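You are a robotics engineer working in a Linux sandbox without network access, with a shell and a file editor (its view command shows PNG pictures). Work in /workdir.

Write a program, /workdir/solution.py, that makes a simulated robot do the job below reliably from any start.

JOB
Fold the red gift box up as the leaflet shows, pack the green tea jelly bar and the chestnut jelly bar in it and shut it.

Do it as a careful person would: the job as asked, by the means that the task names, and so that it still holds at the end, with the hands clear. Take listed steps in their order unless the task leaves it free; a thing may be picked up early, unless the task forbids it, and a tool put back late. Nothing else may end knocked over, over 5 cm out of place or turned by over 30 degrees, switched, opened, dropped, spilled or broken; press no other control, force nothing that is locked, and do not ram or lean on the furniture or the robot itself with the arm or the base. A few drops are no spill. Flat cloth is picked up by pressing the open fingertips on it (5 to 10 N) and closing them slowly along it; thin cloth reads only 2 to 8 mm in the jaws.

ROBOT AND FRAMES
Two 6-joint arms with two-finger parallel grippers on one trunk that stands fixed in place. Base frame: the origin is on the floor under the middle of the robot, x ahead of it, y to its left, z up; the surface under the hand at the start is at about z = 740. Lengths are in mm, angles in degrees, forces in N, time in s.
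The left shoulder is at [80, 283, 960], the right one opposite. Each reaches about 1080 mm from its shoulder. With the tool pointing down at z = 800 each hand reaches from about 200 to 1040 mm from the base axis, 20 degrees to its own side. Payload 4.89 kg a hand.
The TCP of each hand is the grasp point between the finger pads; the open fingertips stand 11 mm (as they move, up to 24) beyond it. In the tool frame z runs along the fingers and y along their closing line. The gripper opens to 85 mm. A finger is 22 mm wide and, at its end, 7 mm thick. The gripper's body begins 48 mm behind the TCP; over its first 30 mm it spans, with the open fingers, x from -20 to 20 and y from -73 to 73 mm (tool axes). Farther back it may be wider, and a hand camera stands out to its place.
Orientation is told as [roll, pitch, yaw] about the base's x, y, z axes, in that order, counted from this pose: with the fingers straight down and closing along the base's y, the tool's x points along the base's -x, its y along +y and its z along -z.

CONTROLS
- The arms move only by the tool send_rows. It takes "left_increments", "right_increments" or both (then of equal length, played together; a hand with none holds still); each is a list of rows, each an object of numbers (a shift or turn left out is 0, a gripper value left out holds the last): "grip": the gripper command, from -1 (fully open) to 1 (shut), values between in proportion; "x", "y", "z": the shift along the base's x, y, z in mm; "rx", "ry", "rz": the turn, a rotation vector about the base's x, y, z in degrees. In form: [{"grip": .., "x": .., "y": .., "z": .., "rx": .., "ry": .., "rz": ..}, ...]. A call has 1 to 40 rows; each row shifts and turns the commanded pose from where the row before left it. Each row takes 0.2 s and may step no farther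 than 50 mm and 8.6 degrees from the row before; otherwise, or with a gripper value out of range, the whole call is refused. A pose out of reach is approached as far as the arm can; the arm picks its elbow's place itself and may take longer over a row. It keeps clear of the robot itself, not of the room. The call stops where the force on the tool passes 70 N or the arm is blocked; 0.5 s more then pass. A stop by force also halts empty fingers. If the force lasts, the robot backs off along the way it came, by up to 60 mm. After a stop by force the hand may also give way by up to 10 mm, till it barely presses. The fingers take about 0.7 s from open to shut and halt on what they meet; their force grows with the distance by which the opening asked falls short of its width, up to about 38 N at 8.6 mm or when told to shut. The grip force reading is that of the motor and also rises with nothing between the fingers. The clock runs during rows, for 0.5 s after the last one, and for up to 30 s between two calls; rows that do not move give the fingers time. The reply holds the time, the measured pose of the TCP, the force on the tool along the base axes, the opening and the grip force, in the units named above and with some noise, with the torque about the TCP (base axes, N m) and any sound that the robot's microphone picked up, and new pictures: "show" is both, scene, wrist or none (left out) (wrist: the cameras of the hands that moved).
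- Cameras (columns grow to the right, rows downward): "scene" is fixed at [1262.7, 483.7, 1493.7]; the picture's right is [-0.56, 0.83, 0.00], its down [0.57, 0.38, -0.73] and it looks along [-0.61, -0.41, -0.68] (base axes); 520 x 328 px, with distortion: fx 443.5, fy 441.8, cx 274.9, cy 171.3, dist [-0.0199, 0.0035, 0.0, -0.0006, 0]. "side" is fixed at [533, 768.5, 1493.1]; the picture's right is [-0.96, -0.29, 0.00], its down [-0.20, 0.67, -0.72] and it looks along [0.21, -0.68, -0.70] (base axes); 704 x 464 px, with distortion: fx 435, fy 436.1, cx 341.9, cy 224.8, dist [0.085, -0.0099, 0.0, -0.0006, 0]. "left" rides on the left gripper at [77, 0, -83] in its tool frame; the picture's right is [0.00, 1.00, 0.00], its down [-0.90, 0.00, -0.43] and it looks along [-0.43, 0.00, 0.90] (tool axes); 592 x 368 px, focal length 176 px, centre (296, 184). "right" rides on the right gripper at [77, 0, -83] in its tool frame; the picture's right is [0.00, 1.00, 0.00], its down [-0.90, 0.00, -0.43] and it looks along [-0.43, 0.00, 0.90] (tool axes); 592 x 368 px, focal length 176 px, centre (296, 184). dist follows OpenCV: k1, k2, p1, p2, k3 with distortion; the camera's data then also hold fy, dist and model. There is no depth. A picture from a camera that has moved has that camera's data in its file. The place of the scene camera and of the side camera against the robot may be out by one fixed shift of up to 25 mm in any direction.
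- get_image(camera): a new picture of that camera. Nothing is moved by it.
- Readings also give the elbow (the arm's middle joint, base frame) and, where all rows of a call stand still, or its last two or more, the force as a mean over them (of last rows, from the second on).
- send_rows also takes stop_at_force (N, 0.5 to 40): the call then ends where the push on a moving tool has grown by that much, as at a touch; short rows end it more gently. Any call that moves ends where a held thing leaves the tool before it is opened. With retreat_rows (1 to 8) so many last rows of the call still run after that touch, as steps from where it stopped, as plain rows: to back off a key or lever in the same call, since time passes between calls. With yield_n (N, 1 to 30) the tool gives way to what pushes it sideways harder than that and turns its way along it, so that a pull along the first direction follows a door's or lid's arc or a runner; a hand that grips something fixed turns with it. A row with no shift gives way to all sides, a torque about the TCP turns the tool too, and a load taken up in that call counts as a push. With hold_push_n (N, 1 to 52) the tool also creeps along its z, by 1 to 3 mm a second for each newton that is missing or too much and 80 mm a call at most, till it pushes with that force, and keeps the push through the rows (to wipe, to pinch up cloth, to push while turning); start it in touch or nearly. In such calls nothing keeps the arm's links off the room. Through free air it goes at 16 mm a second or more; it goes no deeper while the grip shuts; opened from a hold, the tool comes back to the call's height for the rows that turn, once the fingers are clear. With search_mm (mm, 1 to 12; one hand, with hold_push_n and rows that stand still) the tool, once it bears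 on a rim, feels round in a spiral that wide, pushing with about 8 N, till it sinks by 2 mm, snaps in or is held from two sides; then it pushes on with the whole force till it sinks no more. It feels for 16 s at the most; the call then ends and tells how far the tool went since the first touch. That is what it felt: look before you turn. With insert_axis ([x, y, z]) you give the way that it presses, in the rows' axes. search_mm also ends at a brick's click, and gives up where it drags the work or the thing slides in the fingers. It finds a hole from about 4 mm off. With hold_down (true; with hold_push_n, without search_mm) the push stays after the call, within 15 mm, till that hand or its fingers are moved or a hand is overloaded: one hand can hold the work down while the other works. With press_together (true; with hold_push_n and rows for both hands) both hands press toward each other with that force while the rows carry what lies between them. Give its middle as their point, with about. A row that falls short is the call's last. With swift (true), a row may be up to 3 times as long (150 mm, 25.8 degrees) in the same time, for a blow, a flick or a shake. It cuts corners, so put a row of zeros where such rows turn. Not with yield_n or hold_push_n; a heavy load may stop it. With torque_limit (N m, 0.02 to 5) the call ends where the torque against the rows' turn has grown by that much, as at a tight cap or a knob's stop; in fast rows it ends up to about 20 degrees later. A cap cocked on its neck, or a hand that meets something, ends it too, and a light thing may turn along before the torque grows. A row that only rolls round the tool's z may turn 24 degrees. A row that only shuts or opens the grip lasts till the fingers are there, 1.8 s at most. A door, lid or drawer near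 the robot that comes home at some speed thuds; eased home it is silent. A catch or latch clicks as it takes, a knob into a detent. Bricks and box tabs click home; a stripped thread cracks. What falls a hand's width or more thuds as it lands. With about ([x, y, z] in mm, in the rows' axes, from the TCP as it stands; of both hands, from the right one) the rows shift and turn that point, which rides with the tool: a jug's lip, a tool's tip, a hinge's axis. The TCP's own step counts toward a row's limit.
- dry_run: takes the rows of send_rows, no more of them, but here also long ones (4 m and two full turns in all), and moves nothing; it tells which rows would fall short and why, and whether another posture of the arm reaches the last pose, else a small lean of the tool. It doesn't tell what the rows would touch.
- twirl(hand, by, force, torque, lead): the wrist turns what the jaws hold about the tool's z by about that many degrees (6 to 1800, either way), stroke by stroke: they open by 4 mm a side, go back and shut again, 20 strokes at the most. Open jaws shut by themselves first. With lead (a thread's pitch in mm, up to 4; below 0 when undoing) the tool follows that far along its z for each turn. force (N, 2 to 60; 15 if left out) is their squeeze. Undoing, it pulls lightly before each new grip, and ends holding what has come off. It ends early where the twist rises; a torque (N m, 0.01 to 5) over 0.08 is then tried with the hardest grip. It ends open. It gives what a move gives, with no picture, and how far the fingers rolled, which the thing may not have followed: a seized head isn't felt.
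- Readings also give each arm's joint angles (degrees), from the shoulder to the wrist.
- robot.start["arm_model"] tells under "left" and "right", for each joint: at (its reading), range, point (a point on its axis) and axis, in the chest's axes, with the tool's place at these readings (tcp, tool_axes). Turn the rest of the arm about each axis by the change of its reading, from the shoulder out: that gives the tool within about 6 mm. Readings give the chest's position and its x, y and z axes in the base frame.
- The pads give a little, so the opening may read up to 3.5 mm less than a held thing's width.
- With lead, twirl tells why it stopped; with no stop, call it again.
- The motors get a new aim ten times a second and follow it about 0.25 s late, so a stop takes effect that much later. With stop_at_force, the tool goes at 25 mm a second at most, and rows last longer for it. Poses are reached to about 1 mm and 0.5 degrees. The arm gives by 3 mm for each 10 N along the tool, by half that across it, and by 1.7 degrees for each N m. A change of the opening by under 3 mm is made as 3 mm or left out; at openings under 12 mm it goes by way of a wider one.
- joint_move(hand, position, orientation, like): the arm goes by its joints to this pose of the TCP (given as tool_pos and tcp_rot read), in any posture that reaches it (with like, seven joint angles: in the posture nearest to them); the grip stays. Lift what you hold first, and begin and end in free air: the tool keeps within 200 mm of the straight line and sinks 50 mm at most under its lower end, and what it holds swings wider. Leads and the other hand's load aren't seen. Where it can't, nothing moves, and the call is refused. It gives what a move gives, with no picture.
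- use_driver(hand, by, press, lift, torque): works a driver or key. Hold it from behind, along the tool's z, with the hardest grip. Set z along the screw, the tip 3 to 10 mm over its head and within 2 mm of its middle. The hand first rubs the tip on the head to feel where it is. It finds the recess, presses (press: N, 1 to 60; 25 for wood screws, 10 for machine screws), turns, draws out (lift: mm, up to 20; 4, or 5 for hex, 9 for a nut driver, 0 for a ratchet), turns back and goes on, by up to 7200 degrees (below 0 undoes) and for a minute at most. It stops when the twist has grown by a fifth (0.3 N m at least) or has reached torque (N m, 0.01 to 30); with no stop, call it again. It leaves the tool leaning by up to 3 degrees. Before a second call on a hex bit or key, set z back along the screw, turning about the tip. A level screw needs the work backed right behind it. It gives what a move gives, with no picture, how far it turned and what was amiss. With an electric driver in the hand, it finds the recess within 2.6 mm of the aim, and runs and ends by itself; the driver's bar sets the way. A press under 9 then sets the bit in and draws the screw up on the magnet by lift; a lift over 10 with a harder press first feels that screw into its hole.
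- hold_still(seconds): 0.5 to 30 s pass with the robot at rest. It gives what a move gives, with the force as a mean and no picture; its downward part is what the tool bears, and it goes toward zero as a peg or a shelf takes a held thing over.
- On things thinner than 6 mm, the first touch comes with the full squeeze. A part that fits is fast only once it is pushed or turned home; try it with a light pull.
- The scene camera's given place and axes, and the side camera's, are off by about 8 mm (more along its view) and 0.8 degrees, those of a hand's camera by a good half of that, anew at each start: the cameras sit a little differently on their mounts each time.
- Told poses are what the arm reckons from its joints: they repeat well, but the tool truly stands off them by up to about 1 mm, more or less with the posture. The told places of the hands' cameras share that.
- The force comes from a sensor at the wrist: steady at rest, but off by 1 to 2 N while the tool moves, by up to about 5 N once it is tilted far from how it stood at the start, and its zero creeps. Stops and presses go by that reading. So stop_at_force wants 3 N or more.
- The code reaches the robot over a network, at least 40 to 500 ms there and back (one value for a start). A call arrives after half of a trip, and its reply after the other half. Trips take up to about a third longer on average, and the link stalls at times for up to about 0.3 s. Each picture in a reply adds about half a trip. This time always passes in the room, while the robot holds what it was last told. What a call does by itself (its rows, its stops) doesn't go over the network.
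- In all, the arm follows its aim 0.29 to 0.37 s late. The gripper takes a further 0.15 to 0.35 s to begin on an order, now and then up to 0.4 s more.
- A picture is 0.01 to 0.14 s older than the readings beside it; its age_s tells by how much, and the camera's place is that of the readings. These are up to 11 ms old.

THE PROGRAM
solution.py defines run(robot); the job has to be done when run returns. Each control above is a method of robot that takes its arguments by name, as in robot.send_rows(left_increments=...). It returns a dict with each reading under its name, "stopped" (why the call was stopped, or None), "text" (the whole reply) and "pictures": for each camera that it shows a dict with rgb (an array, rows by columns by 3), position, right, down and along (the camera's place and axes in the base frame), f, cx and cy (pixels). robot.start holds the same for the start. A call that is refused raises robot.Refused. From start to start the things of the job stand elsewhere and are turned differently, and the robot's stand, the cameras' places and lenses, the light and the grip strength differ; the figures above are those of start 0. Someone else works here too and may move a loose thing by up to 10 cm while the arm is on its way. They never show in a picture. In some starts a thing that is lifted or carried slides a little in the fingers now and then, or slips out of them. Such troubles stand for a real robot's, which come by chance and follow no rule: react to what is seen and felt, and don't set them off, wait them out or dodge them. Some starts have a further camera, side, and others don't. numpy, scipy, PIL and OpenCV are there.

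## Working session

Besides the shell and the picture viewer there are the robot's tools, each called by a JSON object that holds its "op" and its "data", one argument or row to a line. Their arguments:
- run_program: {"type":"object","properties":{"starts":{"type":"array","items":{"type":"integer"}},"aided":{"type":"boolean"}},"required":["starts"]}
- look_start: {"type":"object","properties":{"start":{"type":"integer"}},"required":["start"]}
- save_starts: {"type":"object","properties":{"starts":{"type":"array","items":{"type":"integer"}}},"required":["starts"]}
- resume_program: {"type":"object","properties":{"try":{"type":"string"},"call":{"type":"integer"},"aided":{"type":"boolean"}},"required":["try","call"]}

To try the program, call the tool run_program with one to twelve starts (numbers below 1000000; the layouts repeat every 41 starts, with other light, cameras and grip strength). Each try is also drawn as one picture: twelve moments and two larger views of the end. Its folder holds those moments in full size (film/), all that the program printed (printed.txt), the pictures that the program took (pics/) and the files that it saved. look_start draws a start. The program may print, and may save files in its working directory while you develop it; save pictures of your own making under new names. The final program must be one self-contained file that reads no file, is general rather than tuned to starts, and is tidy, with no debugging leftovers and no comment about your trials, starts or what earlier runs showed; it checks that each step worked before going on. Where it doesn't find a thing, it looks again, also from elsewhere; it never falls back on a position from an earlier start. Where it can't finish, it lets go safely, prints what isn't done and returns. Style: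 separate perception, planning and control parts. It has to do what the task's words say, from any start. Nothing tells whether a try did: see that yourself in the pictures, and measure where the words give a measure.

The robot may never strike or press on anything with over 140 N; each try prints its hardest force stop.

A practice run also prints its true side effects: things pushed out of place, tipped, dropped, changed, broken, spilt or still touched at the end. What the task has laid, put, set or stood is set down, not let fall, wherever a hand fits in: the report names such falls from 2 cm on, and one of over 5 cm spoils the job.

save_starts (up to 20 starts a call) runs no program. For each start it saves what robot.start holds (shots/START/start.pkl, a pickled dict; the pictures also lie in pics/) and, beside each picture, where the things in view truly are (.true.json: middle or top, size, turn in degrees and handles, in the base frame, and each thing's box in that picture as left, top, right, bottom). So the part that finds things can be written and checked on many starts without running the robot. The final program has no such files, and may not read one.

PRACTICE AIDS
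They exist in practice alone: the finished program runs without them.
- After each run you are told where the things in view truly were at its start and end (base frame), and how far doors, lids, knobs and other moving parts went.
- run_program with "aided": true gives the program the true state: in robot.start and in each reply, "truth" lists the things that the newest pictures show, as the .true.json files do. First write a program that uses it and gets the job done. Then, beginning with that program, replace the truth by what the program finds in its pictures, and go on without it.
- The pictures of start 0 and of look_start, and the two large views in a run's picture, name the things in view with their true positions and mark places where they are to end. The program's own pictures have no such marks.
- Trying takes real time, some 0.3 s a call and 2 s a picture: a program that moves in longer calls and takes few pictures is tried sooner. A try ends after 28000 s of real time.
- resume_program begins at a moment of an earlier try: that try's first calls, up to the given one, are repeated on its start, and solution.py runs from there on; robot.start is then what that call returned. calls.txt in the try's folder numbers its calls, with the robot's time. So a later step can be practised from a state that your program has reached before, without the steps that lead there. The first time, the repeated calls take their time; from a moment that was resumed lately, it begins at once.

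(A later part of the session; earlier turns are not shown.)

{"op": "run_program", "data": {
  "starts": [15,28,29,30,33,34,36,37,38,39],
  "aided": true
}}

```text
start 15: the program ran to its end; ended at 579 s after 311 calls; force stops 0; side effects: none; picture: runs/059_start15/film.png
truly, at the start (base frame, mm): red gift box middle [561.0, -88.0, 741.0], turned 115.0 degrees; green tea jelly bar middle [749.0, 269.0, 751.0], turned -110.0 degrees; red gift box inside top [560.0, -88.0, 742.0], turned 115.0 degrees; chestnut jelly bar middle [702.0, -338.0, 751.0], turned -134.0 degrees; red gift box right front ear middle [594.0, 57.0, 741.0], turned to -0.0 degrees (shut 90.0, open 0.0); red gift box left side middle [611.0, -194.0, 741.0], turned to -0.0 degrees (shut 90.0, open 0.0); red gift box left back ear middle [530.0, -232.0, 741.0], turned to 0.0 degrees (shut 90.0, open 0.0); red gift box left front ear middle [694.0, -154.0, 741.0], turned to -0.0 degrees (shut 90.0, open 0.0); red gift box left lid wing middle [443.0, -262.0, 741.0], turned to 0.0 degrees (shut 90.0, open 0.0); red gift box right side middle [511.0, 18.0, 741.0], turned to -0.0 degrees (shut 90.0, open 0.0); red gift box inner wall middle [694.0, -25.0, 741.0], turned to -0.0 degrees (shut 90.0, open 0.0); red gift box wall top middle [669.0, -37.0, 741.0], turned to -0.0 degrees (shut 90.0, open 0.0); red gift box front wall middle [643.0, -49.0, 741.0], turned to -0.0 degrees (shut 90.0, open 0.0); red gift box back wall middle [479.0, -127.0, 741.0], turned to -0.0 degrees (shut 90.0, open 0.0)
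truly, at the end (base frame, mm): red gift box middle [570.0, -4.0, 741.0], turned -94.0 degrees; green tea jelly bar middle [575.0, 32.0, 753.0], turned -93.0 degrees; red gift box inside top [571.0, -4.0, 742.0], turned -94.0 degrees; chestnut jelly bar middle [568.0, -38.0, 753.0], turned -94.0 degrees; red gift box right lid wing middle [567.0, -92.0, 773.0], turned to 88.0 degrees (shut 90.0, open 0.0); red gift box left lid wing middle [579.0, 84.0, 773.0], turned to 88.0 degrees (shut 90.0, open 0.0); red gift box right side middle [564.0, -95.0, 767.0], turned to 89.3 degrees (shut 90.0, open 0.0); red gift box left side middle [576.0, 87.0, 767.0], turned to 89.3 degrees (shut 90.0, open 0.0); red gift box right back ear middle [628.0, -72.0, 767.0], turned to 89.6 degrees (shut 90.0, open 0.0); red gift box lid middle [576.0, -5.0, 792.0], turned to 92.8 degrees (shut 90.0, open 0.0); red gift box left front ear middle [512.0, 62.0, 767.0], turned to 89.6 degrees (shut 90.0, open 0.0); red gift box right front ear middle [504.0, -62.0, 767.0], turned to 89.6 degrees (shut 90.0, open 0.0); red gift box left back ear middle [637.0, 55.0, 767.0], turned to 89.6 degrees (shut 90.0, open 0.0); red gift box wall top middle [508.0, 0.0, 793.0], turned to 86.5 degrees (shut 90.0, open 0.0); red gift box back wall middle [636.0, -9.0, 767.0], turned to 87.7 degrees (shut 90.0, open 0.0); red gift box lid flap middle [514.0, 0.0, 770.0], turned to 87.1 degrees (shut 90.0, open 0.0)
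truly, parts that move: red gift box right front ear turns from 90 (shut) to 0 (open) degrees: -0 at the start, -33.2 to 139.7 on the way, 89.6 at the end; red gift box left side turns from 90 (shut) to 0 (open) degrees: -0 at the start, -0 to 89.3 on the way, 89.3 at the end; red gift box left back ear turns from 90 (shut) to 0 (open) degrees: 0 at the start, -35.5 to 90.1 on the way, 89.6 at the end; red gift box left front ear turns from 90 (shut) to 0 (open) degrees: -0 at the start, -32.9 to 140.2 on the way, 89.6 at the end; red gift box left lid wing turns from 90 (shut) to 0 (open) degrees: 0 at the start, 0 to 88 on the way, 88 at the end; red gift box right side turns from 90 (shut) to 0 (open) degrees: -0 at the start, -0 to 89.3 on the way, 89.3 at the end; red gift box inner wall turns from 90 (shut) to 0 (open) degrees: -0 at the start, -0 to 125.1 on the way, 92.7 at the end; red gift box wall top turns from 90 (shut) to 0 (open) degrees: -0 at the start, -0 to 88.2 on the way, 86.5 at the end

start 28: the program ran to its end; ended at 589 s after 318 calls; force stops 0; side effects: none; picture: runs/059_start28/film.png
truly, at the start (base frame, mm): red gift box middle [723.0, -34.0, 741.0], turned -27.0 degrees; green tea jelly bar middle [669.0, 282.0, 751.0], turned -103.0 degrees; red gift box inside top [724.0, -33.0, 742.0], turned -27.0 degrees; chestnut jelly bar middle [890.0, -278.0, 751.0], turned -5.0 degrees; red gift box left lid wing middle [711.0, 176.0, 741.0], turned to 0.0 degrees (shut 90.0, open 0.0); red gift box inner wall middle [656.0, -165.0, 741.0], turned to -0.0 degrees (shut 90.0, open 0.0); red gift box left back ear middle [661.0, 99.0, 741.0], turned to 0.0 degrees (shut 90.0, open 0.0); red gift box wall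 top middle [669.0, -140.0, 741.0], turned to -0.0 degrees (shut 90.0, open 0.0); red gift box front wall middle [682.0, -115.0, 741.0], turned to -0.0 degrees (shut 90.0, open 0.0); red gift box left front ear middle [578.0, -62.0, 741.0], turned to -0.0 degrees (shut 90.0, open 0.0); red gift box lid middle [805.0, 124.0, 741.0], turned to 0.0 degrees (shut 90.0, open 0.0); red gift box left side middle [619.0, 20.0, 741.0], turned to -0.0 degrees (shut 90.0, open 0.0); red gift box back wall middle [765.0, 47.0, 741.0], turned to -0.0 degrees (shut 90.0, open 0.0); red gift box lid flap middle [843.0, 198.0, 741.0], turned to -0.0 degrees (shut 90.0, open 0.0); red gift box right front ear middle [785.0, -169.0, 741.0], turned to -0.0 degrees (shut 90.0, open 0.0); red gift box right side middle [828.0, -88.0, 741.0], turned to -0.0 degrees (shut 90.0, open 0.0)
truly, at the end (base frame, mm): red gift box middle [563.0, -2.0, 741.0], turned -92.0 degrees; green tea jelly bar middle [566.0, 33.0, 753.0], turned -93.0 degrees; red gift box inside top [564.0, -2.0, 742.0], turned -92.0 degrees; chestnut jelly bar middle [564.0, -36.0, 753.0], turned -92.0 degrees; red gift box right back ear middle [622.0, -68.0, 767.0], turned to 89.7 degrees (shut 90.0, open 0.0); red gift box left back ear middle [628.0, 59.0, 767.0], turned to 89.7 degrees (shut 90.0, open 0.0); red gift box left lid wing middle [569.0, 86.0, 773.0], turned to 88.0 degrees (shut 90.0, open 0.0); red gift box right lid wing middle [561.0, -90.0, 773.0], turned to 88.0 degrees (shut 90.0, open 0.0); red gift box left side middle [567.0, 89.0, 767.0], turned to 89.3 degrees (shut 90.0, open 0.0); red gift box right side middle [559.0, -93.0, 767.0], turned to 89.3 degrees (shut 90.0, open 0.0); red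 gift box lid middle [568.0, -2.0, 792.0], turned to 92.7 degrees (shut 90.0, open 0.0); red gift box back wall middle [628.0, -4.0, 767.0], turned to 87.8 degrees (shut 90.0, open 0.0)
truly, parts that move: red gift box left lid wing turns from 90 (shut) to 0 (open) degrees: 0 at the start, 0 to 88 on the way, 88 at the end; red gift box inner wall turns from 90 (shut) to 0 (open) degrees: -0 at the start, -0 to 125.2 on the way, 93.5 at the end; red gift box left back ear turns from 90 (shut) to 0 (open) degrees: 0 at the start, -32.4 to 90.1 on the way, 89.7 at the end; red gift box wall top turns from 90 (shut) to 0 (open) degrees: -0 at the start, -0 to 87.4 on the way, 85.7 at the end; red gift box front wall turns from 90 (shut) to 0 (open) degrees: -0 at the start, -0.1 to 90.5 on the way, 89.5 at the end; red gift box left front ear turns from 90 (shut) to 0 (open) degrees: -0 at the start, -32 to 139.2 on the way, 89.6 at the end; red gift box lid turns from 90 (shut) to 0 (open) degrees: 0 at the start, -1.3 to 92.7 on the way, 92.7 at the end; red gift box left side turns from 90 (shut) to 0 (open) degrees: -0 at the start, -0 to 89.3 on the way, 89.3 at the end
Backing off: the arm met something: stopped in row 7 (left hand): the held thing left the tool; the commanded pose is now the measured one

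start 29: the program ran to its end; ended at 546 s after 290 calls; force stops 0; side effects: none; picture: runs/059_start29/film.png
truly, at the start (base frame, mm): red gift box middle [605.0, -62.0, 741.0], turned -99.0 degrees; green tea jelly bar middle [733.0, 216.0, 751.0], turned 154.0 degrees; red gift box inside top [606.0, -63.0, 742.0], turned -99.0 degrees; chestnut jelly bar middle [668.0, -427.0, 751.0], turned -31.0 degrees; red gift box left front ear middle [532.0, 67.0, 741.0], turned to -0.0 degrees (shut 90.0, open 0.0); red gift box left side middle [623.0, 53.0, 741.0], turned to -0.0 degrees (shut 90.0, open 0.0); red gift box front wall middle [515.0, -49.0, 741.0], turned to -0.0 degrees (shut 90.0, open 0.0); red gift box wall top middle [487.0, -44.0, 741.0], turned to -0.0 degrees (shut 90.0, open 0.0); red gift box inner wall middle [460.0, -40.0, 741.0], turned to -0.0 degrees (shut 90.0, open 0.0); red gift box left back ear middle [712.0, 39.0, 741.0], turned to 0.0 degrees (shut 90.0, open 0.0); red gift box back wall middle [695.0, -76.0, 741.0], turned to -0.0 degrees (shut 90.0, open 0.0); red gift box right back ear middle [676.0, -191.0, 741.0], turned to 0.0 degrees (shut 90.0, open 0.0); red gift box left lid wing middle [800.0, 16.0, 741.0], turned to 0.0 degrees (shut 90.0, open 0.0); red gift box right side middle [587.0, -178.0, 741.0], turned to -0.0 degrees (shut 90.0, open 0.0); red gift box right front ear middle [497.0, -164.0, 741.0], turned to -0.0 degrees (shut 90.0, open 0.0); red gift box right lid wing middle [768.0, -196.0, 741.0], turned to 0.0 degrees (shut 90.0, open 0.0)
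truly, at the end (base frame, mm): red gift box middle [564.0, -1.0, 741.0], turned -91.0 degrees; green tea jelly bar middle [568.0, 34.0, 753.0], turned -91.0 degrees; red gift box inside top [565.0, -1.0, 742.0], turned -91.0 degrees; chestnut jelly bar middle [566.0, -35.0, 753.0], turned -91.0 degrees; red gift box right lid wing middle [565.0, -90.0, 772.0], turned to 88.0 degrees (shut 90.0, open 0.0); red gift box left lid wing middle [568.0, 87.0, 772.0], turned to 88.0 degrees (shut 90.0, open 0.0); red gift box right back ear middle [625.0, -66.0, 767.0], turned to 89.6 degrees (shut 90.0, open 0.0); red gift box left back ear middle [628.0, 61.0, 767.0], turned to 89.6 degrees (shut 90.0, open 0.0); red gift box right side middle [562.0, -93.0, 767.0], turned to 89.3 degrees (shut 90.0, open 0.0); red gift box left side middle [566.0, 90.0, 767.0], turned to 89.3 degrees (shut 90.0, open 0.0); red gift box lid middle [570.0, -1.0, 792.0], turned to 92.9 degrees (shut 90.0, open 0.0); red gift box back wall middle [630.0, -3.0, 767.0], turned to 87.7 degrees (shut 90.0, open 0.0); red gift box right front ear middle [500.0, -62.0, 767.0], turned to 89.6 degrees (shut 90.0, open 0.0); red gift box left front ear middle [503.0, 62.0, 767.0], turned to 89.6 degrees (shut 90.0, open 0.0); red gift box wall top middle [501.0, 0.0, 793.0], turned to 86.5 degrees (shut 90.0, open 0.0)
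truly, parts that move: red gift box left front ear turns from 90 (shut) to 0 (open) degrees: -0 at the start, -32.9 to 139.7 on the way, 89.6 at the end; red gift box left side turns from 90 (shut) to 0 (open) degrees: -0 at the start, -0 to 89.3 on the way, 89.3 at the end; red gift box front wall turns from 90 (shut) to 0 (open) degrees: -0 at the start, -0.1 to 90.5 on the way, 89.5 at the end; red gift box wall top turns from 90 (shut) to 0 (open) degrees: -0 at the start, -0 to 87.4 on the way, 86.5 at the end; red gift box inner wall turns from 90 (shut) to 0 (open) degrees: -0 at the start, -0 to 124.8 on the way, 92.7 at the end; red gift box left back ear turns from 90 (shut) to 0 (open) degrees: 0 at the start, -35.4 to 90.1 on the way, 89.6 at the end; red gift box back wall turns from 90 (shut) to 0 (open) degrees: -0 at the start, -0.1 to 90.5 on the way, 87.7 at the end; red gift box right back ear turns from 90 (shut) to 0 (open) degrees: 0 at the start, -35.3 to 90.1 on the way, 89.6 at the end

start 30: the program ran to its end; ended at 632 s after 331 calls; force stops 0; side effects: none; picture: runs/059_start30/film.png
truly, at the start (base frame, mm): red gift box middle [746.0, 4.0, 741.0], turned 47.0 degrees; green tea jelly bar middle [758.0, 301.0, 751.0], turned 62.0 degrees; red gift box inside top [745.0, 5.0, 742.0], turned 47.0 degrees; chestnut jelly bar middle [713.0, -286.0, 751.0], turned 172.0 degrees; red gift box right lid wing middle [685.0, 205.0, 741.0], turned to 0.0 degrees (shut 90.0, open 0.0); red gift box lid flap middle [554.0, 180.0, 741.0], turned to -0.0 degrees (shut 90.0, open 0.0); red gift box lid middle [615.0, 124.0, 741.0], turned to 0.0 degrees (shut 90.0, open 0.0); red gift box right back ear middle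 [758.0, 151.0, 741.0], turned to 0.0 degrees (shut 90.0, open 0.0); red gift box back wall middle [679.0, 65.0, 741.0], turned to -0.0 degrees (shut 90.0, open 0.0); red gift box left lid wing middle [540.0, 47.0, 741.0], turned to 0.0 degrees (shut 90.0, open 0.0); red gift box right side middle [825.0, 90.0, 741.0], turned to -0.0 degrees (shut 90.0, open 0.0); red gift box left side middle [667.0, -82.0, 741.0], turned to -0.0 degrees (shut 90.0, open 0.0); red gift box left back ear middle [601.0, -21.0, 741.0], turned to 0.0 degrees (shut 90.0, open 0.0); red gift box left front ear middle [734.0, -144.0, 741.0], turned to -0.0 degrees (shut 90.0, open 0.0); red gift box right front ear middle [892.0, 28.0, 741.0], turned to -0.0 degrees (shut 90.0, open 0.0); red gift box front wall middle [813.0, -57.0, 741.0], turned to -0.0 degrees (shut 90.0, open 0.0)
truly, at the end (base frame, mm): red gift box middle [564.0, -2.0, 741.0], turned -91.0 degrees; green tea jelly bar middle [568.0, 36.0, 753.0], turned 89.0 degrees; red gift box inside top [565.0, -2.0, 742.0], turned -91.0 degrees; chestnut jelly bar middle [565.0, -35.0, 753.0], turned 89.0 degrees; red gift box right lid wing middle [564.0, -90.0, 773.0], turned to 88.0 degrees (shut 90.0, open 0.0); red gift box left lid wing middle [568.0, 86.0, 773.0], turned to 88.0 degrees (shut 90.0, open 0.0); red gift box right back ear middle [625.0, -67.0, 767.0], turned to 89.8 degrees (shut 90.0, open 0.0); red gift box left back ear middle [628.0, 60.0, 767.0], turned to 89.8 degrees (shut 90.0, open 0.0); red gift box right side middle [562.0, -93.0, 767.0], turned to 89.2 degrees (shut 90.0, open 0.0); red gift box left side middle [566.0, 90.0, 767.0], turned to 89.2 degrees (shut 90.0, open 0.0); red gift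 box lid middle [569.0, -2.0, 793.0], turned to 92.3 degrees (shut 90.0, open 0.0); red gift box back wall middle [630.0, -3.0, 767.0], turned to 87.9 degrees (shut 90.0, open 0.0); red gift box left front ear middle [503.0, 62.0, 767.0], turned to 89.6 degrees (shut 90.0, open 0.0); red gift box right front ear middle [500.0, -62.0, 767.0], turned to 89.6 degrees (shut 90.0, open 0.0); red gift box wall top middle [501.0, 0.0, 793.0], turned to 85.7 degrees (shut 90.0, open 0.0)
truly, parts that move: red gift box right lid wing turns from 90 (shut) to 0 (open) degrees: 0 at the start, 0 to 90.2 on the way, 88 at the end; red gift box lid flap turns from 90 (shut) to 0 (open) degrees: -0 at the start, -0 to 107.9 on the way, 87.6 at the end; red gift box lid turns from 90 (shut) to 0 (open) degrees: 0 at the start, -1.4 to 92.3 on the way, 92.3 at the end; red gift box right back ear turns from 90 (shut) to 0 (open) degrees: 0 at the start, -34.2 to 90.7 on the way, 89.8 at the end; red gift box back wall turns from 90 (shut) to 0 (open) degrees: -0 at the start, -0.1 to 90.5 on the way, 87.9 at the end; red gift box left lid wing turns from 90 (shut) to 0 (open) degrees: 0 at the start, 0 to 88 on the way, 88 at the end; red gift box right side turns from 90 (shut) to 0 (open) degrees: -0 at the start, -0 to 89.2 on the way, 89.2 at the end; red gift box left side turns from 90 (shut) to 0 (open) degrees: -0 at the start, -0.1 to 90.8 on the way, 89.2 at the end

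start 33: the program ran to its end; ended at 573 s after 297 calls; force stops 0; side effects: none; picture: runs/059_start33/film.png
truly, at the start (base frame, mm): red gift box middle [739.0, 4.0, 741.0], turned -80.0 degrees; green tea jelly bar middle [848.0, 332.0, 751.0], turned 82.0 degrees; red gift box inside top [740.0, 4.0, 742.0], turned -80.0 degrees; chestnut jelly bar middle [858.0, -227.0, 751.0], turned 82.0 degrees; red gift box right front ear middle [668.0, -126.0, 741.0], turned to -0.0 degrees (shut 90.0, open 0.0); red gift box inner wall middle [594.0, -20.0, 741.0], turned to -0.0 degrees (shut 90.0, open 0.0); red gift box wall top middle [621.0, -16.0, 741.0], turned to -0.0 degrees (shut 90.0, open 0.0); red gift box front wall middle [649.0, -11.0, 741.0], turned to -0.0 degrees (shut 90.0, open 0.0); red gift box left front ear middle [629.0, 104.0, 741.0], turned to -0.0 degrees (shut 90.0, open 0.0); red gift box left side middle [719.0, 119.0, 741.0], turned to -0.0 degrees (shut 90.0, open 0.0); red gift box right side middle [758.0, -112.0, 741.0], turned to -0.0 degrees (shut 90.0, open 0.0); red gift box left back ear middle [808.0, 134.0, 741.0], turned to 0.0 degrees (shut 90.0, open 0.0); red gift box left lid wing middle [899.0, 139.0, 741.0], turned to 0.0 degrees (shut 90.0, open 0.0); red gift box right back ear middle [847.0, -96.0, 741.0], turned to 0.0 degrees (shut 90.0, open 0.0)
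truly, at the end (base frame, mm): red gift box middle [564.0, -1.0, 741.0], turned -92.0 degrees; green tea jelly bar middle [564.0, 34.0, 753.0], turned 88.0 degrees; red gift box inside top [565.0, -1.0, 742.0], turned -92.0 degrees; chestnut jelly bar middle [565.0, -37.0, 753.0], turned 88.0 degrees; red gift box right back ear middle [625.0, -66.0, 767.0], turned to 89.6 degrees (shut 90.0, open 0.0); red gift box left back ear middle [628.0, 61.0, 767.0], turned to 89.6 degrees (shut 90.0, open 0.0); red gift box left lid wing middle [569.0, 87.0, 773.0], turned to 88.0 degrees (shut 90.0, open 0.0); red gift box right lid wing middle [564.0, -89.0, 773.0], turned to 88.0 degrees (shut 90.0, open 0.0); red gift box left side middle [567.0, 90.0, 767.0], turned to 89.2 degrees (shut 90.0, open 0.0); red gift box right side middle [562.0, -92.0, 767.0], turned to 89.2 degrees (shut 90.0, open 0.0); red gift box lid middle [570.0, -1.0, 793.0], turned to 92.2 degrees (shut 90.0, open 0.0); red gift box back wall middle [630.0, -3.0, 767.0], turned to 87.7 degrees (shut 90.0, open 0.0)
truly, parts that move: red gift box right front ear turns from 90 (shut) to 0 (open) degrees: -0 at the start, -32.4 to 138.9 on the way, 89.6 at the end; red gift box inner wall turns from 90 (shut) to 0 (open) degrees: -0 at the start, -0 to 126.3 on the way, 92.9 at the end; red gift box wall top turns from 90 (shut) to 0 (open) degrees: -0 at the start, -0 to 88 on the way, 86.3 at the end; red gift box front wall turns from 90 (shut) to 0 (open) degrees: -0 at the start, -0.1 to 90.5 on the way, 89.5 at the end; red gift box left front ear turns from 90 (shut) to 0 (open) degrees: -0 at the start, -32.5 to 139 on the way, 89.6 at the end; red gift box left side turns from 90 (shut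) to 0 (open) degrees: -0 at the start, -0 to 89.2 on the way, 89.2 at the end; red gift box right side turns from 90 (shut) to 0 (open) degrees: -0 at the start, -0 to 89.2 on the way, 89.2 at the end; red gift box left back ear turns from 90 (shut) to 0 (open) degrees: 0 at the start, -34.4 to 90.1 on the way, 89.6 at the end

start 34: the program ran to its end; ended at 620 s after 290 calls; force stops 0; side effects: none; picture: runs/059_start34/film.png
truly, at the start (base frame, mm): red gift box middle [768.0, 172.0, 741.0], turned -125.0 degrees; green tea jelly bar middle [861.0, 371.0, 751.0], turned 119.0 degrees; red gift box inside top [769.0, 171.0, 742.0], turned -125.0 degrees; chestnut jelly bar middle [855.0, -308.0, 751.0], turned 139.0 degrees; red gift box inner wall middle [648.0, 257.0, 741.0], turned to -0.0 degrees (shut 90.0, open 0.0); red gift box wall top middle [671.0, 241.0, 741.0], turned to -0.0 degrees (shut 90.0, open 0.0); red gift box front wall middle [694.0, 224.0, 741.0], turned to -0.0 degrees (shut 90.0, open 0.0); red gift box right front ear middle [626.0, 129.0, 741.0], turned to -0.0 degrees (shut 90.0, open 0.0); red gift box left front ear middle [761.0, 320.0, 741.0], turned to -0.0 degrees (shut 90.0, open 0.0); red gift box right back ear middle [775.0, 25.0, 741.0], turned to 0.0 degrees (shut 90.0, open 0.0); red gift box right side middle [701.0, 76.0, 741.0], turned to -0.0 degrees (shut 90.0, open 0.0); red gift box right lid wing middle [855.0, -20.0, 741.0], turned to 0.0 degrees (shut 90.0, open 0.0); red gift box left side middle [836.0, 268.0, 741.0], turned to -0.0 degrees (shut 90.0, open 0.0); red gift box back wall middle [843.0, 120.0, 741.0], turned to -0.0 degrees (shut 90.0, open 0.0)
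truly, at the end (base frame, mm): red gift box middle [545.0, 1.0, 741.0], turned -92.0 degrees; green tea jelly bar middle [548.0, 39.0, 753.0], turned 89.0 degrees; red gift box inside top [547.0, 1.0, 742.0], turned -92.0 degrees; chestnut jelly bar middle [546.0, -34.0, 753.0], turned 88.0 degrees; red gift box left back ear middle [609.0, 63.0, 767.0], turned to 90.5 degrees (shut 90.0, open 0.0); red gift box right back ear middle [605.0, -64.0, 767.0], turned to 90.5 degrees (shut 90.0, open 0.0); red gift box left lid wing middle [550.0, 89.0, 772.0], turned to 88.0 degrees (shut 90.0, open 0.0); red gift box right lid wing middle [545.0, -87.0, 772.0], turned to 88.0 degrees (shut 90.0, open 0.0); red gift box left side middle [548.0, 92.0, 767.0], turned to 89.3 degrees (shut 90.0, open 0.0); red gift box right side middle [543.0, -90.0, 767.0], turned to 89.3 degrees (shut 90.0, open 0.0)
truly, parts that move: red gift box inner wall turns from 90 (shut) to 0 (open) degrees: -0 at the start, -0 to 125.1 on the way, 93.6 at the end; red gift box wall top turns from 90 (shut) to 0 (open) degrees: -0 at the start, -0 to 87.3 on the way, 85.6 at the end; red gift box front wall turns from 90 (shut) to 0 (open) degrees: -0 at the start, -0.1 to 91.2 on the way, 89.5 at the end; red gift box right front ear turns from 90 (shut) to 0 (open) degrees: -0 at the start, -25.6 to 139.5 on the way, 89.6 at the end; red gift box left front ear turns from 90 (shut) to 0 (open) degrees: -0 at the start, -29 to 140.1 on the way, 89.6 at the end; red gift box right back ear turns from 90 (shut) to 0 (open) degrees: 0 at the start, -25.6 to 90.8 on the way, 90.5 at the end; red gift box right side turns from 90 (shut) to 0 (open) degrees: -0 at the start, -0 to 89.3 on the way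, 89.3 at the end; red gift box right lid wing turns from 90 (shut) to 0 (open) degrees: 0 at the start, 0 to 89.7 on the way, 88 at the end

start 36: the program ran to its end; ended at 664 s after 317 calls; force stops 0; side effects: none; picture: runs/059_start36/film.png
truly, at the start (base frame, mm): red gift box middle [650.0, -123.0, 741.0], turned -18.0 degrees; green tea jelly bar middle [716.0, 309.0, 751.0], turned 46.0 degrees; red gift box inside top [651.0, -122.0, 742.0], turned -18.0 degrees; chestnut jelly bar middle [758.0, -353.0, 751.0], turned -42.0 degrees; red gift box inner wall middle [605.0, -263.0, 741.0], turned to -0.0 degrees (shut 90.0, open 0.0); red gift box left lid wing middle [604.0, 82.0, 741.0], turned to 0.0 degrees (shut 90.0, open 0.0); red gift box wall top middle [614.0, -236.0, 741.0], turned to -0.0 degrees (shut 90.0, open 0.0); red gift box front wall middle [623.0, -209.0, 741.0], turned to -0.0 degrees (shut 90.0, open 0.0); red gift box left back ear middle [567.0, -2.0, 741.0], turned to 0.0 degrees (shut 90.0, open 0.0); red gift box left front ear middle [511.0, -174.0, 741.0], turned to -0.0 degrees (shut 90.0, open 0.0); red gift box right front ear middle [733.0, -246.0, 741.0], turned to -0.0 degrees (shut 90.0, open 0.0); red gift box lid flap middle [730.0, 125.0, 741.0], turned to -0.0 degrees (shut 90.0, open 0.0); red gift box lid middle [705.0, 46.0, 741.0], turned to 0.0 degrees (shut 90.0, open 0.0); red gift box back wall middle [678.0, -37.0, 741.0], turned to -0.0 degrees (shut 90.0, open 0.0); red gift box left side middle [539.0, -87.0, 741.0], turned to -0.0 degrees (shut 90.0, open 0.0); red gift box right side middle [762.0, -159.0, 741.0], turned to -0.0 degrees (shut 90.0, open 0.0)
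truly, at the end (base frame, mm): red gift box middle [562.0, -1.0, 741.0], turned -93.0 degrees; green tea jelly bar middle [564.0, 37.0, 753.0], turned 88.0 degrees; red gift box inside top [564.0, -1.0, 742.0], turned -93.0 degrees; chestnut jelly bar middle [559.0, -35.0, 753.0], turned -93.0 degrees; red gift box left lid wing middle [569.0, 87.0, 773.0], turned to 88.0 degrees (shut 90.0, open 0.0); red gift box right back ear middle [622.0, -67.0, 767.0], turned to 89.7 degrees (shut 90.0, open 0.0); red gift box right lid wing middle [560.0, -89.0, 773.0], turned to 88.0 degrees (shut 90.0, open 0.0); red gift box left back ear middle [628.0, 60.0, 767.0], turned to 89.7 degrees (shut 90.0, open 0.0); red gift box left side middle [567.0, 90.0, 767.0], turned to 89.2 degrees (shut 90.0, open 0.0); red gift box right side middle [558.0, -92.0, 767.0], turned to 89.2 degrees (shut 90.0, open 0.0); red gift box lid middle [568.0, -1.0, 793.0], turned to 92.4 degrees (shut 90.0, open 0.0); red gift box back wall middle [628.0, -4.0, 767.0], turned to 87.8 degrees (shut 90.0, open 0.0); red gift box left front ear middle [503.0, 64.0, 767.0], turned to 89.6 degrees (shut 90.0, open 0.0); red gift box right front ear middle [497.0, -60.0, 767.0], turned to 89.6 degrees (shut 90.0, open 0.0); gift box leaflet middle [993.0, -161.0, 873.0], turned -97.0 degrees; red gift box wall top middle [500.0, 2.0, 793.0], turned to 85.8 degrees (shut 90.0, open 0.0)
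truly, parts that move: red gift box inner wall turns from 90 (shut) to 0 (open) degrees: -0 at the start, -0 to 116.3 on the way, 93.4 at the end; red gift box left lid wing turns from 90 (shut) to 0 (open) degrees: 0 at the start, 0 to 88 on the way, 88 at the end; red gift box wall top turns from 90 (shut) to 0 (open) degrees: -0 at the start, -0 to 87.5 on the way, 85.8 at the end; red gift box front wall turns from 90 (shut) to 0 (open) degrees: -0 at the start, -0 to 90.5 on the way, 89.5 at the end; red gift box left back ear turns from 90 (shut) to 0 (open) degrees: 0 at the start, -34.2 to 90.1 on the way, 89.7 at the end; red gift box left front ear turns from 90 (shut) to 0 (open) degrees: -0 at the start, -32.4 to 140.2 on the way, 89.6 at the end; red gift box right front ear turns from 90 (shut) to 0 (open) degrees: -0 at the start, -33.1 to 139.6 on the way, 89.6 at the end; red gift box lid flap turns from 90 (shut) to 0 (open) degrees: -0 at the start, -0 to 106.1 on the way, 87.5 at the end
Backing off: the arm met something: stopped in row 21 (right hand): the held thing left the tool; the commanded pose is now the measured one

start 37: the program ran to its end; ended at 613 s after 316 calls; force stops 0; side effects: none; picture: runs/059_start37/film.png
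truly, at the start (base frame, mm): red gift box middle [736.0, -24.0, 741.0], turned -82.0 degrees; green tea jelly bar middle [752.0, 291.0, 751.0], turned 66.0 degrees; red gift box inside top [737.0, -23.0, 742.0], turned -82.0 degrees; chestnut jelly bar middle [812.0, -282.0, 751.0], turned -137.0 degrees; red gift box left front ear middle [630.0, 80.0, 741.0], turned to -0.0 degrees (shut 90.0, open 0.0); red gift box left side middle [721.0, 92.0, 741.0], turned to -0.0 degrees (shut 90.0, open 0.0); red gift box left back ear middle [810.0, 104.0, 741.0], turned to 0.0 degrees (shut 90.0, open 0.0); red gift box front wall middle [646.0, -36.0, 741.0], turned to -0.0 degrees (shut 90.0, open 0.0); red gift box wall top middle [618.0, -39.0, 741.0], turned to -0.0 degrees (shut 90.0, open 0.0); red gift box inner wall middle [590.0, -43.0, 741.0], turned to -0.0 degrees (shut 90.0, open 0.0); red gift box left lid wing middle [901.0, 107.0, 741.0], turned to 0.0 degrees (shut 90.0, open 0.0); red gift box back wall middle [826.0, -12.0, 741.0], turned to -0.0 degrees (shut 90.0, open 0.0)
truly, at the end (base frame, mm): red gift box middle [563.0, -1.0, 741.0], turned -93.0 degrees; green tea jelly bar middle [565.0, 34.0, 753.0], turned 88.0 degrees; red gift box inside top [564.0, -1.0, 742.0], turned -93.0 degrees; chestnut jelly bar middle [561.0, -36.0, 753.0], turned -93.0 degrees; red gift box right back ear middle [622.0, -68.0, 767.0], turned to 89.6 degrees (shut 90.0, open 0.0); red gift box left back ear middle [629.0, 59.0, 767.0], turned to 89.6 degrees (shut 90.0, open 0.0); red gift box left lid wing middle [570.0, 87.0, 773.0], turned to 88.0 degrees (shut 90.0, open 0.0); red gift box right lid wing middle [561.0, -89.0, 773.0], turned to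 88.0 degrees (shut 90.0, open 0.0); red gift box left side middle [568.0, 90.0, 767.0], turned to 89.3 degrees (shut 90.0, open 0.0); red gift box right side middle [559.0, -92.0, 767.0], turned to 89.3 degrees (shut 90.0, open 0.0); red gift box lid middle [569.0, -1.0, 793.0], turned to 92.6 degrees (shut 90.0, open 0.0); red gift box back wall middle [629.0, -4.0, 767.0], turned to 87.7 degrees (shut 90.0, open 0.0)
truly, parts that move: red gift box left front ear turns from 90 (shut) to 0 (open) degrees: -0 at the start, -32.6 to 139.6 on the way, 89.6 at the end; red gift box left side turns from 90 (shut) to 0 (open) degrees: -0 at the start, -0.1 to 89.3 on the way, 89.3 at the end; red gift box left back ear turns from 90 (shut) to 0 (open) degrees: 0 at the start, -34.7 to 90.1 on the way, 89.6 at the end; red gift box front wall turns from 90 (shut) to 0 (open) degrees: -0 at the start, -0 to 90.5 on the way, 89.5 at the end; red gift box wall top turns from 90 (shut) to 0 (open) degrees: -0 at the start, -0 to 87.6 on the way, 86 at the end; red gift box inner wall turns from 90 (shut) to 0 (open) degrees: -0 at the start, -0 to 124.2 on the way, 93.2 at the end; red gift box left lid wing turns from 90 (shut) to 0 (open) degrees: 0 at the start, 0 to 88 on the way, 88 at the end; red gift box back wall turns from 90 (shut) to 0 (open) degrees: -0 at the start, -0.6 to 90.5 on the way, 87.7 at the end
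Backing off: the arm met something: stopped in row 8 (left hand): the held thing left the tool; the commanded pose is now the measured one
Backing off: the arm met something: stopped in row 5 (right hand): the held thing left the tool; the commanded pose is now the measured one

start 38: the program ran to its end; ended at 628 s after 344 calls; force stops 0; side effects: none; picture: runs/059_start38/film.png
truly, at the start (base frame, mm): red gift box middle [791.0, -21.0, 741.0], turned 37.0 degrees; green tea jelly bar middle [911.0, 293.0, 751.0], turned 13.0 degrees; red gift box inside top [790.0, -20.0, 742.0], turned 37.0 degrees; chestnut jelly bar middle [622.0, -242.0, 751.0], turned -127.0 degrees; red gift box left front ear middle [752.0, -164.0, 741.0], turned to -0.0 degrees (shut 90.0, open 0.0); red gift box left side middle [697.0, -91.0, 741.0], turned to -0.0 degrees (shut 90.0, open 0.0); red gift box left back ear middle [643.0, -19.0, 741.0], turned to 0.0 degrees (shut 90.0, open 0.0); red gift box front wall middle [845.0, -94.0, 741.0], turned to -0.0 degrees (shut 90.0, open 0.0); red gift box wall top middle [862.0, -117.0, 741.0], turned to -0.0 degrees (shut 90.0, open 0.0); red gift box inner wall middle [878.0, -139.0, 741.0], turned to -0.0 degrees (shut 90.0, open 0.0); red gift box left lid wing middle [597.0, 60.0, 741.0], turned to 0.0 degrees (shut 90.0, open 0.0)
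truly, at the end (base frame, mm): red gift box middle [564.0, -1.0, 741.0], turned -87.0 degrees; green tea jelly bar middle [563.0, 33.0, 753.0], turned 93.0 degrees; red gift box inside top [565.0, -1.0, 742.0], turned -87.0 degrees; chestnut jelly bar middle [570.0, -37.0, 753.0], turned -87.0 degrees; red gift box right lid wing middle [571.0, -89.0, 773.0], turned to 88.0 degrees (shut 90.0, open 0.0); red gift box left lid wing middle [561.0, 87.0, 773.0], turned to 88.0 degrees (shut 90.0, open 0.0); red gift box left back ear middle [622.0, 66.0, 767.0], turned to 90.5 degrees (shut 90.0, open 0.0); red gift box right side middle [569.0, -92.0, 767.0], turned to 89.2 degrees (shut 90.0, open 0.0); red gift box right back ear middle [630.0, -61.0, 767.0], turned to 90.5 degrees (shut 90.0, open 0.0); red gift box left side middle [559.0, 90.0, 767.0], turned to 89.2 degrees (shut 90.0, open 0.0); red gift box lid middle [569.0, -1.0, 792.0], turned to 92.0 degrees (shut 90.0, open 0.0); red gift box back wall middle [629.0, 3.0, 767.0], turned to 88.4 degrees (shut 90.0, open 0.0); red gift box right front ear middle [505.0, -67.0, 767.0], turned to 89.6 degrees (shut 90.0, open 0.0); red gift box left front ear middle [498.0, 57.0, 767.0], turned to 89.6 degrees (shut 90.0, open 0.0); red gift box wall top middle [502.0, -5.0, 793.0], turned to 86.2 degrees (shut 90.0, open 0.0)
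truly, parts that move: red gift box left front ear turns from 90 (shut) to 0 (open) degrees: -0 at the start, -32.8 to 139.5 on the way, 89.6 at the end; red gift box left side turns from 90 (shut) to 0 (open) degrees: -0 at the start, -0.2 to 89.2 on the way, 89.2 at the end; red gift box left back ear turns from 90 (shut) to 0 (open) degrees: 0 at the start, -35.4 to 90.6 on the way, 90.5 at the end; red gift box front wall turns from 90 (shut) to 0 (open) degrees: -0 at the start, -0.1 to 90.5 on the way, 89.5 at the end; red gift box wall top turns from 90 (shut) to 0 (open) degrees: -0 at the start, -0 to 87.3 on the way, 86.2 at the end; red gift box inner wall turns from 90 (shut) to 0 (open) degrees: -0 at the start, -0 to 124.7 on the way, 93 at the end; red gift box left lid wing turns from 90 (shut) to 0 (open) degrees: 0 at the start, 0 to 88 on the way, 88 at the end; red gift box lid flap turns from 90 (shut) to 0 (open) degrees: -0 at the start, -0 to 107.6 on the way, 88 at the end
Backing off: the arm met something: stopped in row 7 (right hand): the held thing left the tool; the commanded pose is now the measured one
Backing off: the arm met something: stopped in row 9 (right hand): the held thing left the tool; the commanded pose is now the measured one

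start 39: the program ran to its end; ended at 602 s after 302 calls; force stops 0; side effects: none; picture: runs/059_start39/film.png
truly, at the start (base frame, mm): red gift box middle [745.0, -8.0, 741.0], turned -178.0 degrees; green tea jelly bar middle [807.0, 307.0, 751.0], turned 35.0 degrees; red gift box inside top [745.0, -10.0, 742.0], turned -178.0 degrees; chestnut jelly bar middle [535.0, -218.0, 751.0], turned 72.0 degrees; red gift box right lid wing middle [644.0, -193.0, 741.0], turned to 0.0 degrees (shut 90.0, open 0.0); red gift box lid flap middle [754.0, -269.0, 741.0], turned to -0.0 degrees (shut 90.0, open 0.0); red gift box lid middle [751.0, -186.0, 741.0], turned to 0.0 degrees (shut 90.0, open 0.0); red gift box right back ear middle [631.0, -102.0, 741.0], turned to 0.0 degrees (shut 90.0, open 0.0); red gift box back wall middle [748.0, -99.0, 741.0], turned to -0.0 degrees (shut 90.0, open 0.0); red gift box left lid wing middle [858.0, -186.0, 741.0], turned to 0.0 degrees (shut 90.0, open 0.0); red gift box right side middle [628.0, -12.0, 741.0], turned to -0.0 degrees (shut 90.0, open 0.0); red gift box right front ear middle [625.0, 79.0, 741.0], turned to -0.0 degrees (shut 90.0, open 0.0); red gift box left back ear middle [865.0, -94.0, 741.0], turned to 0.0 degrees (shut 90.0, open 0.0); red gift box inner wall middle [740.0, 139.0, 741.0], turned to -0.0 degrees (shut 90.0, open 0.0); red gift box wall top middle [741.0, 111.0, 741.0], turned to -0.0 degrees (shut 90.0, open 0.0); red gift box left side middle [862.0, -4.0, 741.0], turned to -0.0 degrees (shut 90.0, open 0.0)
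truly, at the end (base frame, mm): red gift box middle [564.0, -2.0, 741.0], turned -93.0 degrees; green tea jelly bar middle [569.0, 34.0, 753.0], turned 88.0 degrees; red gift box inside top [565.0, -2.0, 742.0], turned -93.0 degrees; chestnut jelly bar middle [560.0, -36.0, 753.0], turned 88.0 degrees; red gift box left lid wing middle [570.0, 86.0, 773.0], turned to 88.0 degrees (shut 90.0, open 0.0); red gift box right lid wing middle [562.0, -90.0, 773.0], turned to 88.0 degrees (shut 90.0, open 0.0); red gift box right back ear middle [623.0, -69.0, 767.0], turned to 89.6 degrees (shut 90.0, open 0.0); red gift box left back ear middle [629.0, 58.0, 767.0], turned to 89.6 degrees (shut 90.0, open 0.0); red gift box left side middle [568.0, 89.0, 767.0], turned to 89.3 degrees (shut 90.0, open 0.0); red gift box right side middle [560.0, -93.0, 767.0], turned to 89.3 degrees (shut 90.0, open 0.0); red gift box lid middle [569.0, -2.0, 792.0], turned to 92.7 degrees (shut 90.0, open 0.0); red gift box back wall middle [629.0, -5.0, 767.0], turned to 87.7 degrees (shut 90.0, open 0.0); red gift box left front ear middle [504.0, 63.0, 767.0], turned to 89.6 degrees (shut 90.0, open 0.0); red gift box right front ear middle [499.0, -61.0, 767.0], turned to 89.6 degrees (shut 90.0, open 0.0); red gift box wall top middle [501.0, 1.0, 793.0], turned to 86.9 degrees (shut 90.0, open 0.0)
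truly, parts that move: red gift box right lid wing turns from 90 (shut) to 0 (open) degrees: 0 at the start, 0 to 90.3 on the way, 88 at the end; red gift box lid flap turns from 90 (shut) to 0 (open) degrees: -0 at the start, -0 to 107.8 on the way, 87.2 at the end; red gift box lid turns from 90 (shut) to 0 (open) degrees: 0 at the start, -1.3 to 92.7 on the way, 92.7 at the end; red gift box right back ear turns from 90 (shut) to 0 (open) degrees: 0 at the start, -35 to 90.1 on the way, 89.6 at the end; red gift box back wall turns from 90 (shut) to 0 (open) degrees: -0 at the start, -0.1 to 90.5 on the way, 87.7 at the end; red gift box left lid wing turns from 90 (shut) to 0 (open) degrees: 0 at the start, 0 to 88 on the way, 88 at the end; red gift box right side turns from 90 (shut) to 0 (open) degrees: -0 at the start, -0 to 89.3 on the way, 89.3 at the end; red gift box right front ear turns from 90 (shut) to 0 (open) degrees: -0 at the start, -32.8 to 91.1 on the way, 89.6 at the end
```

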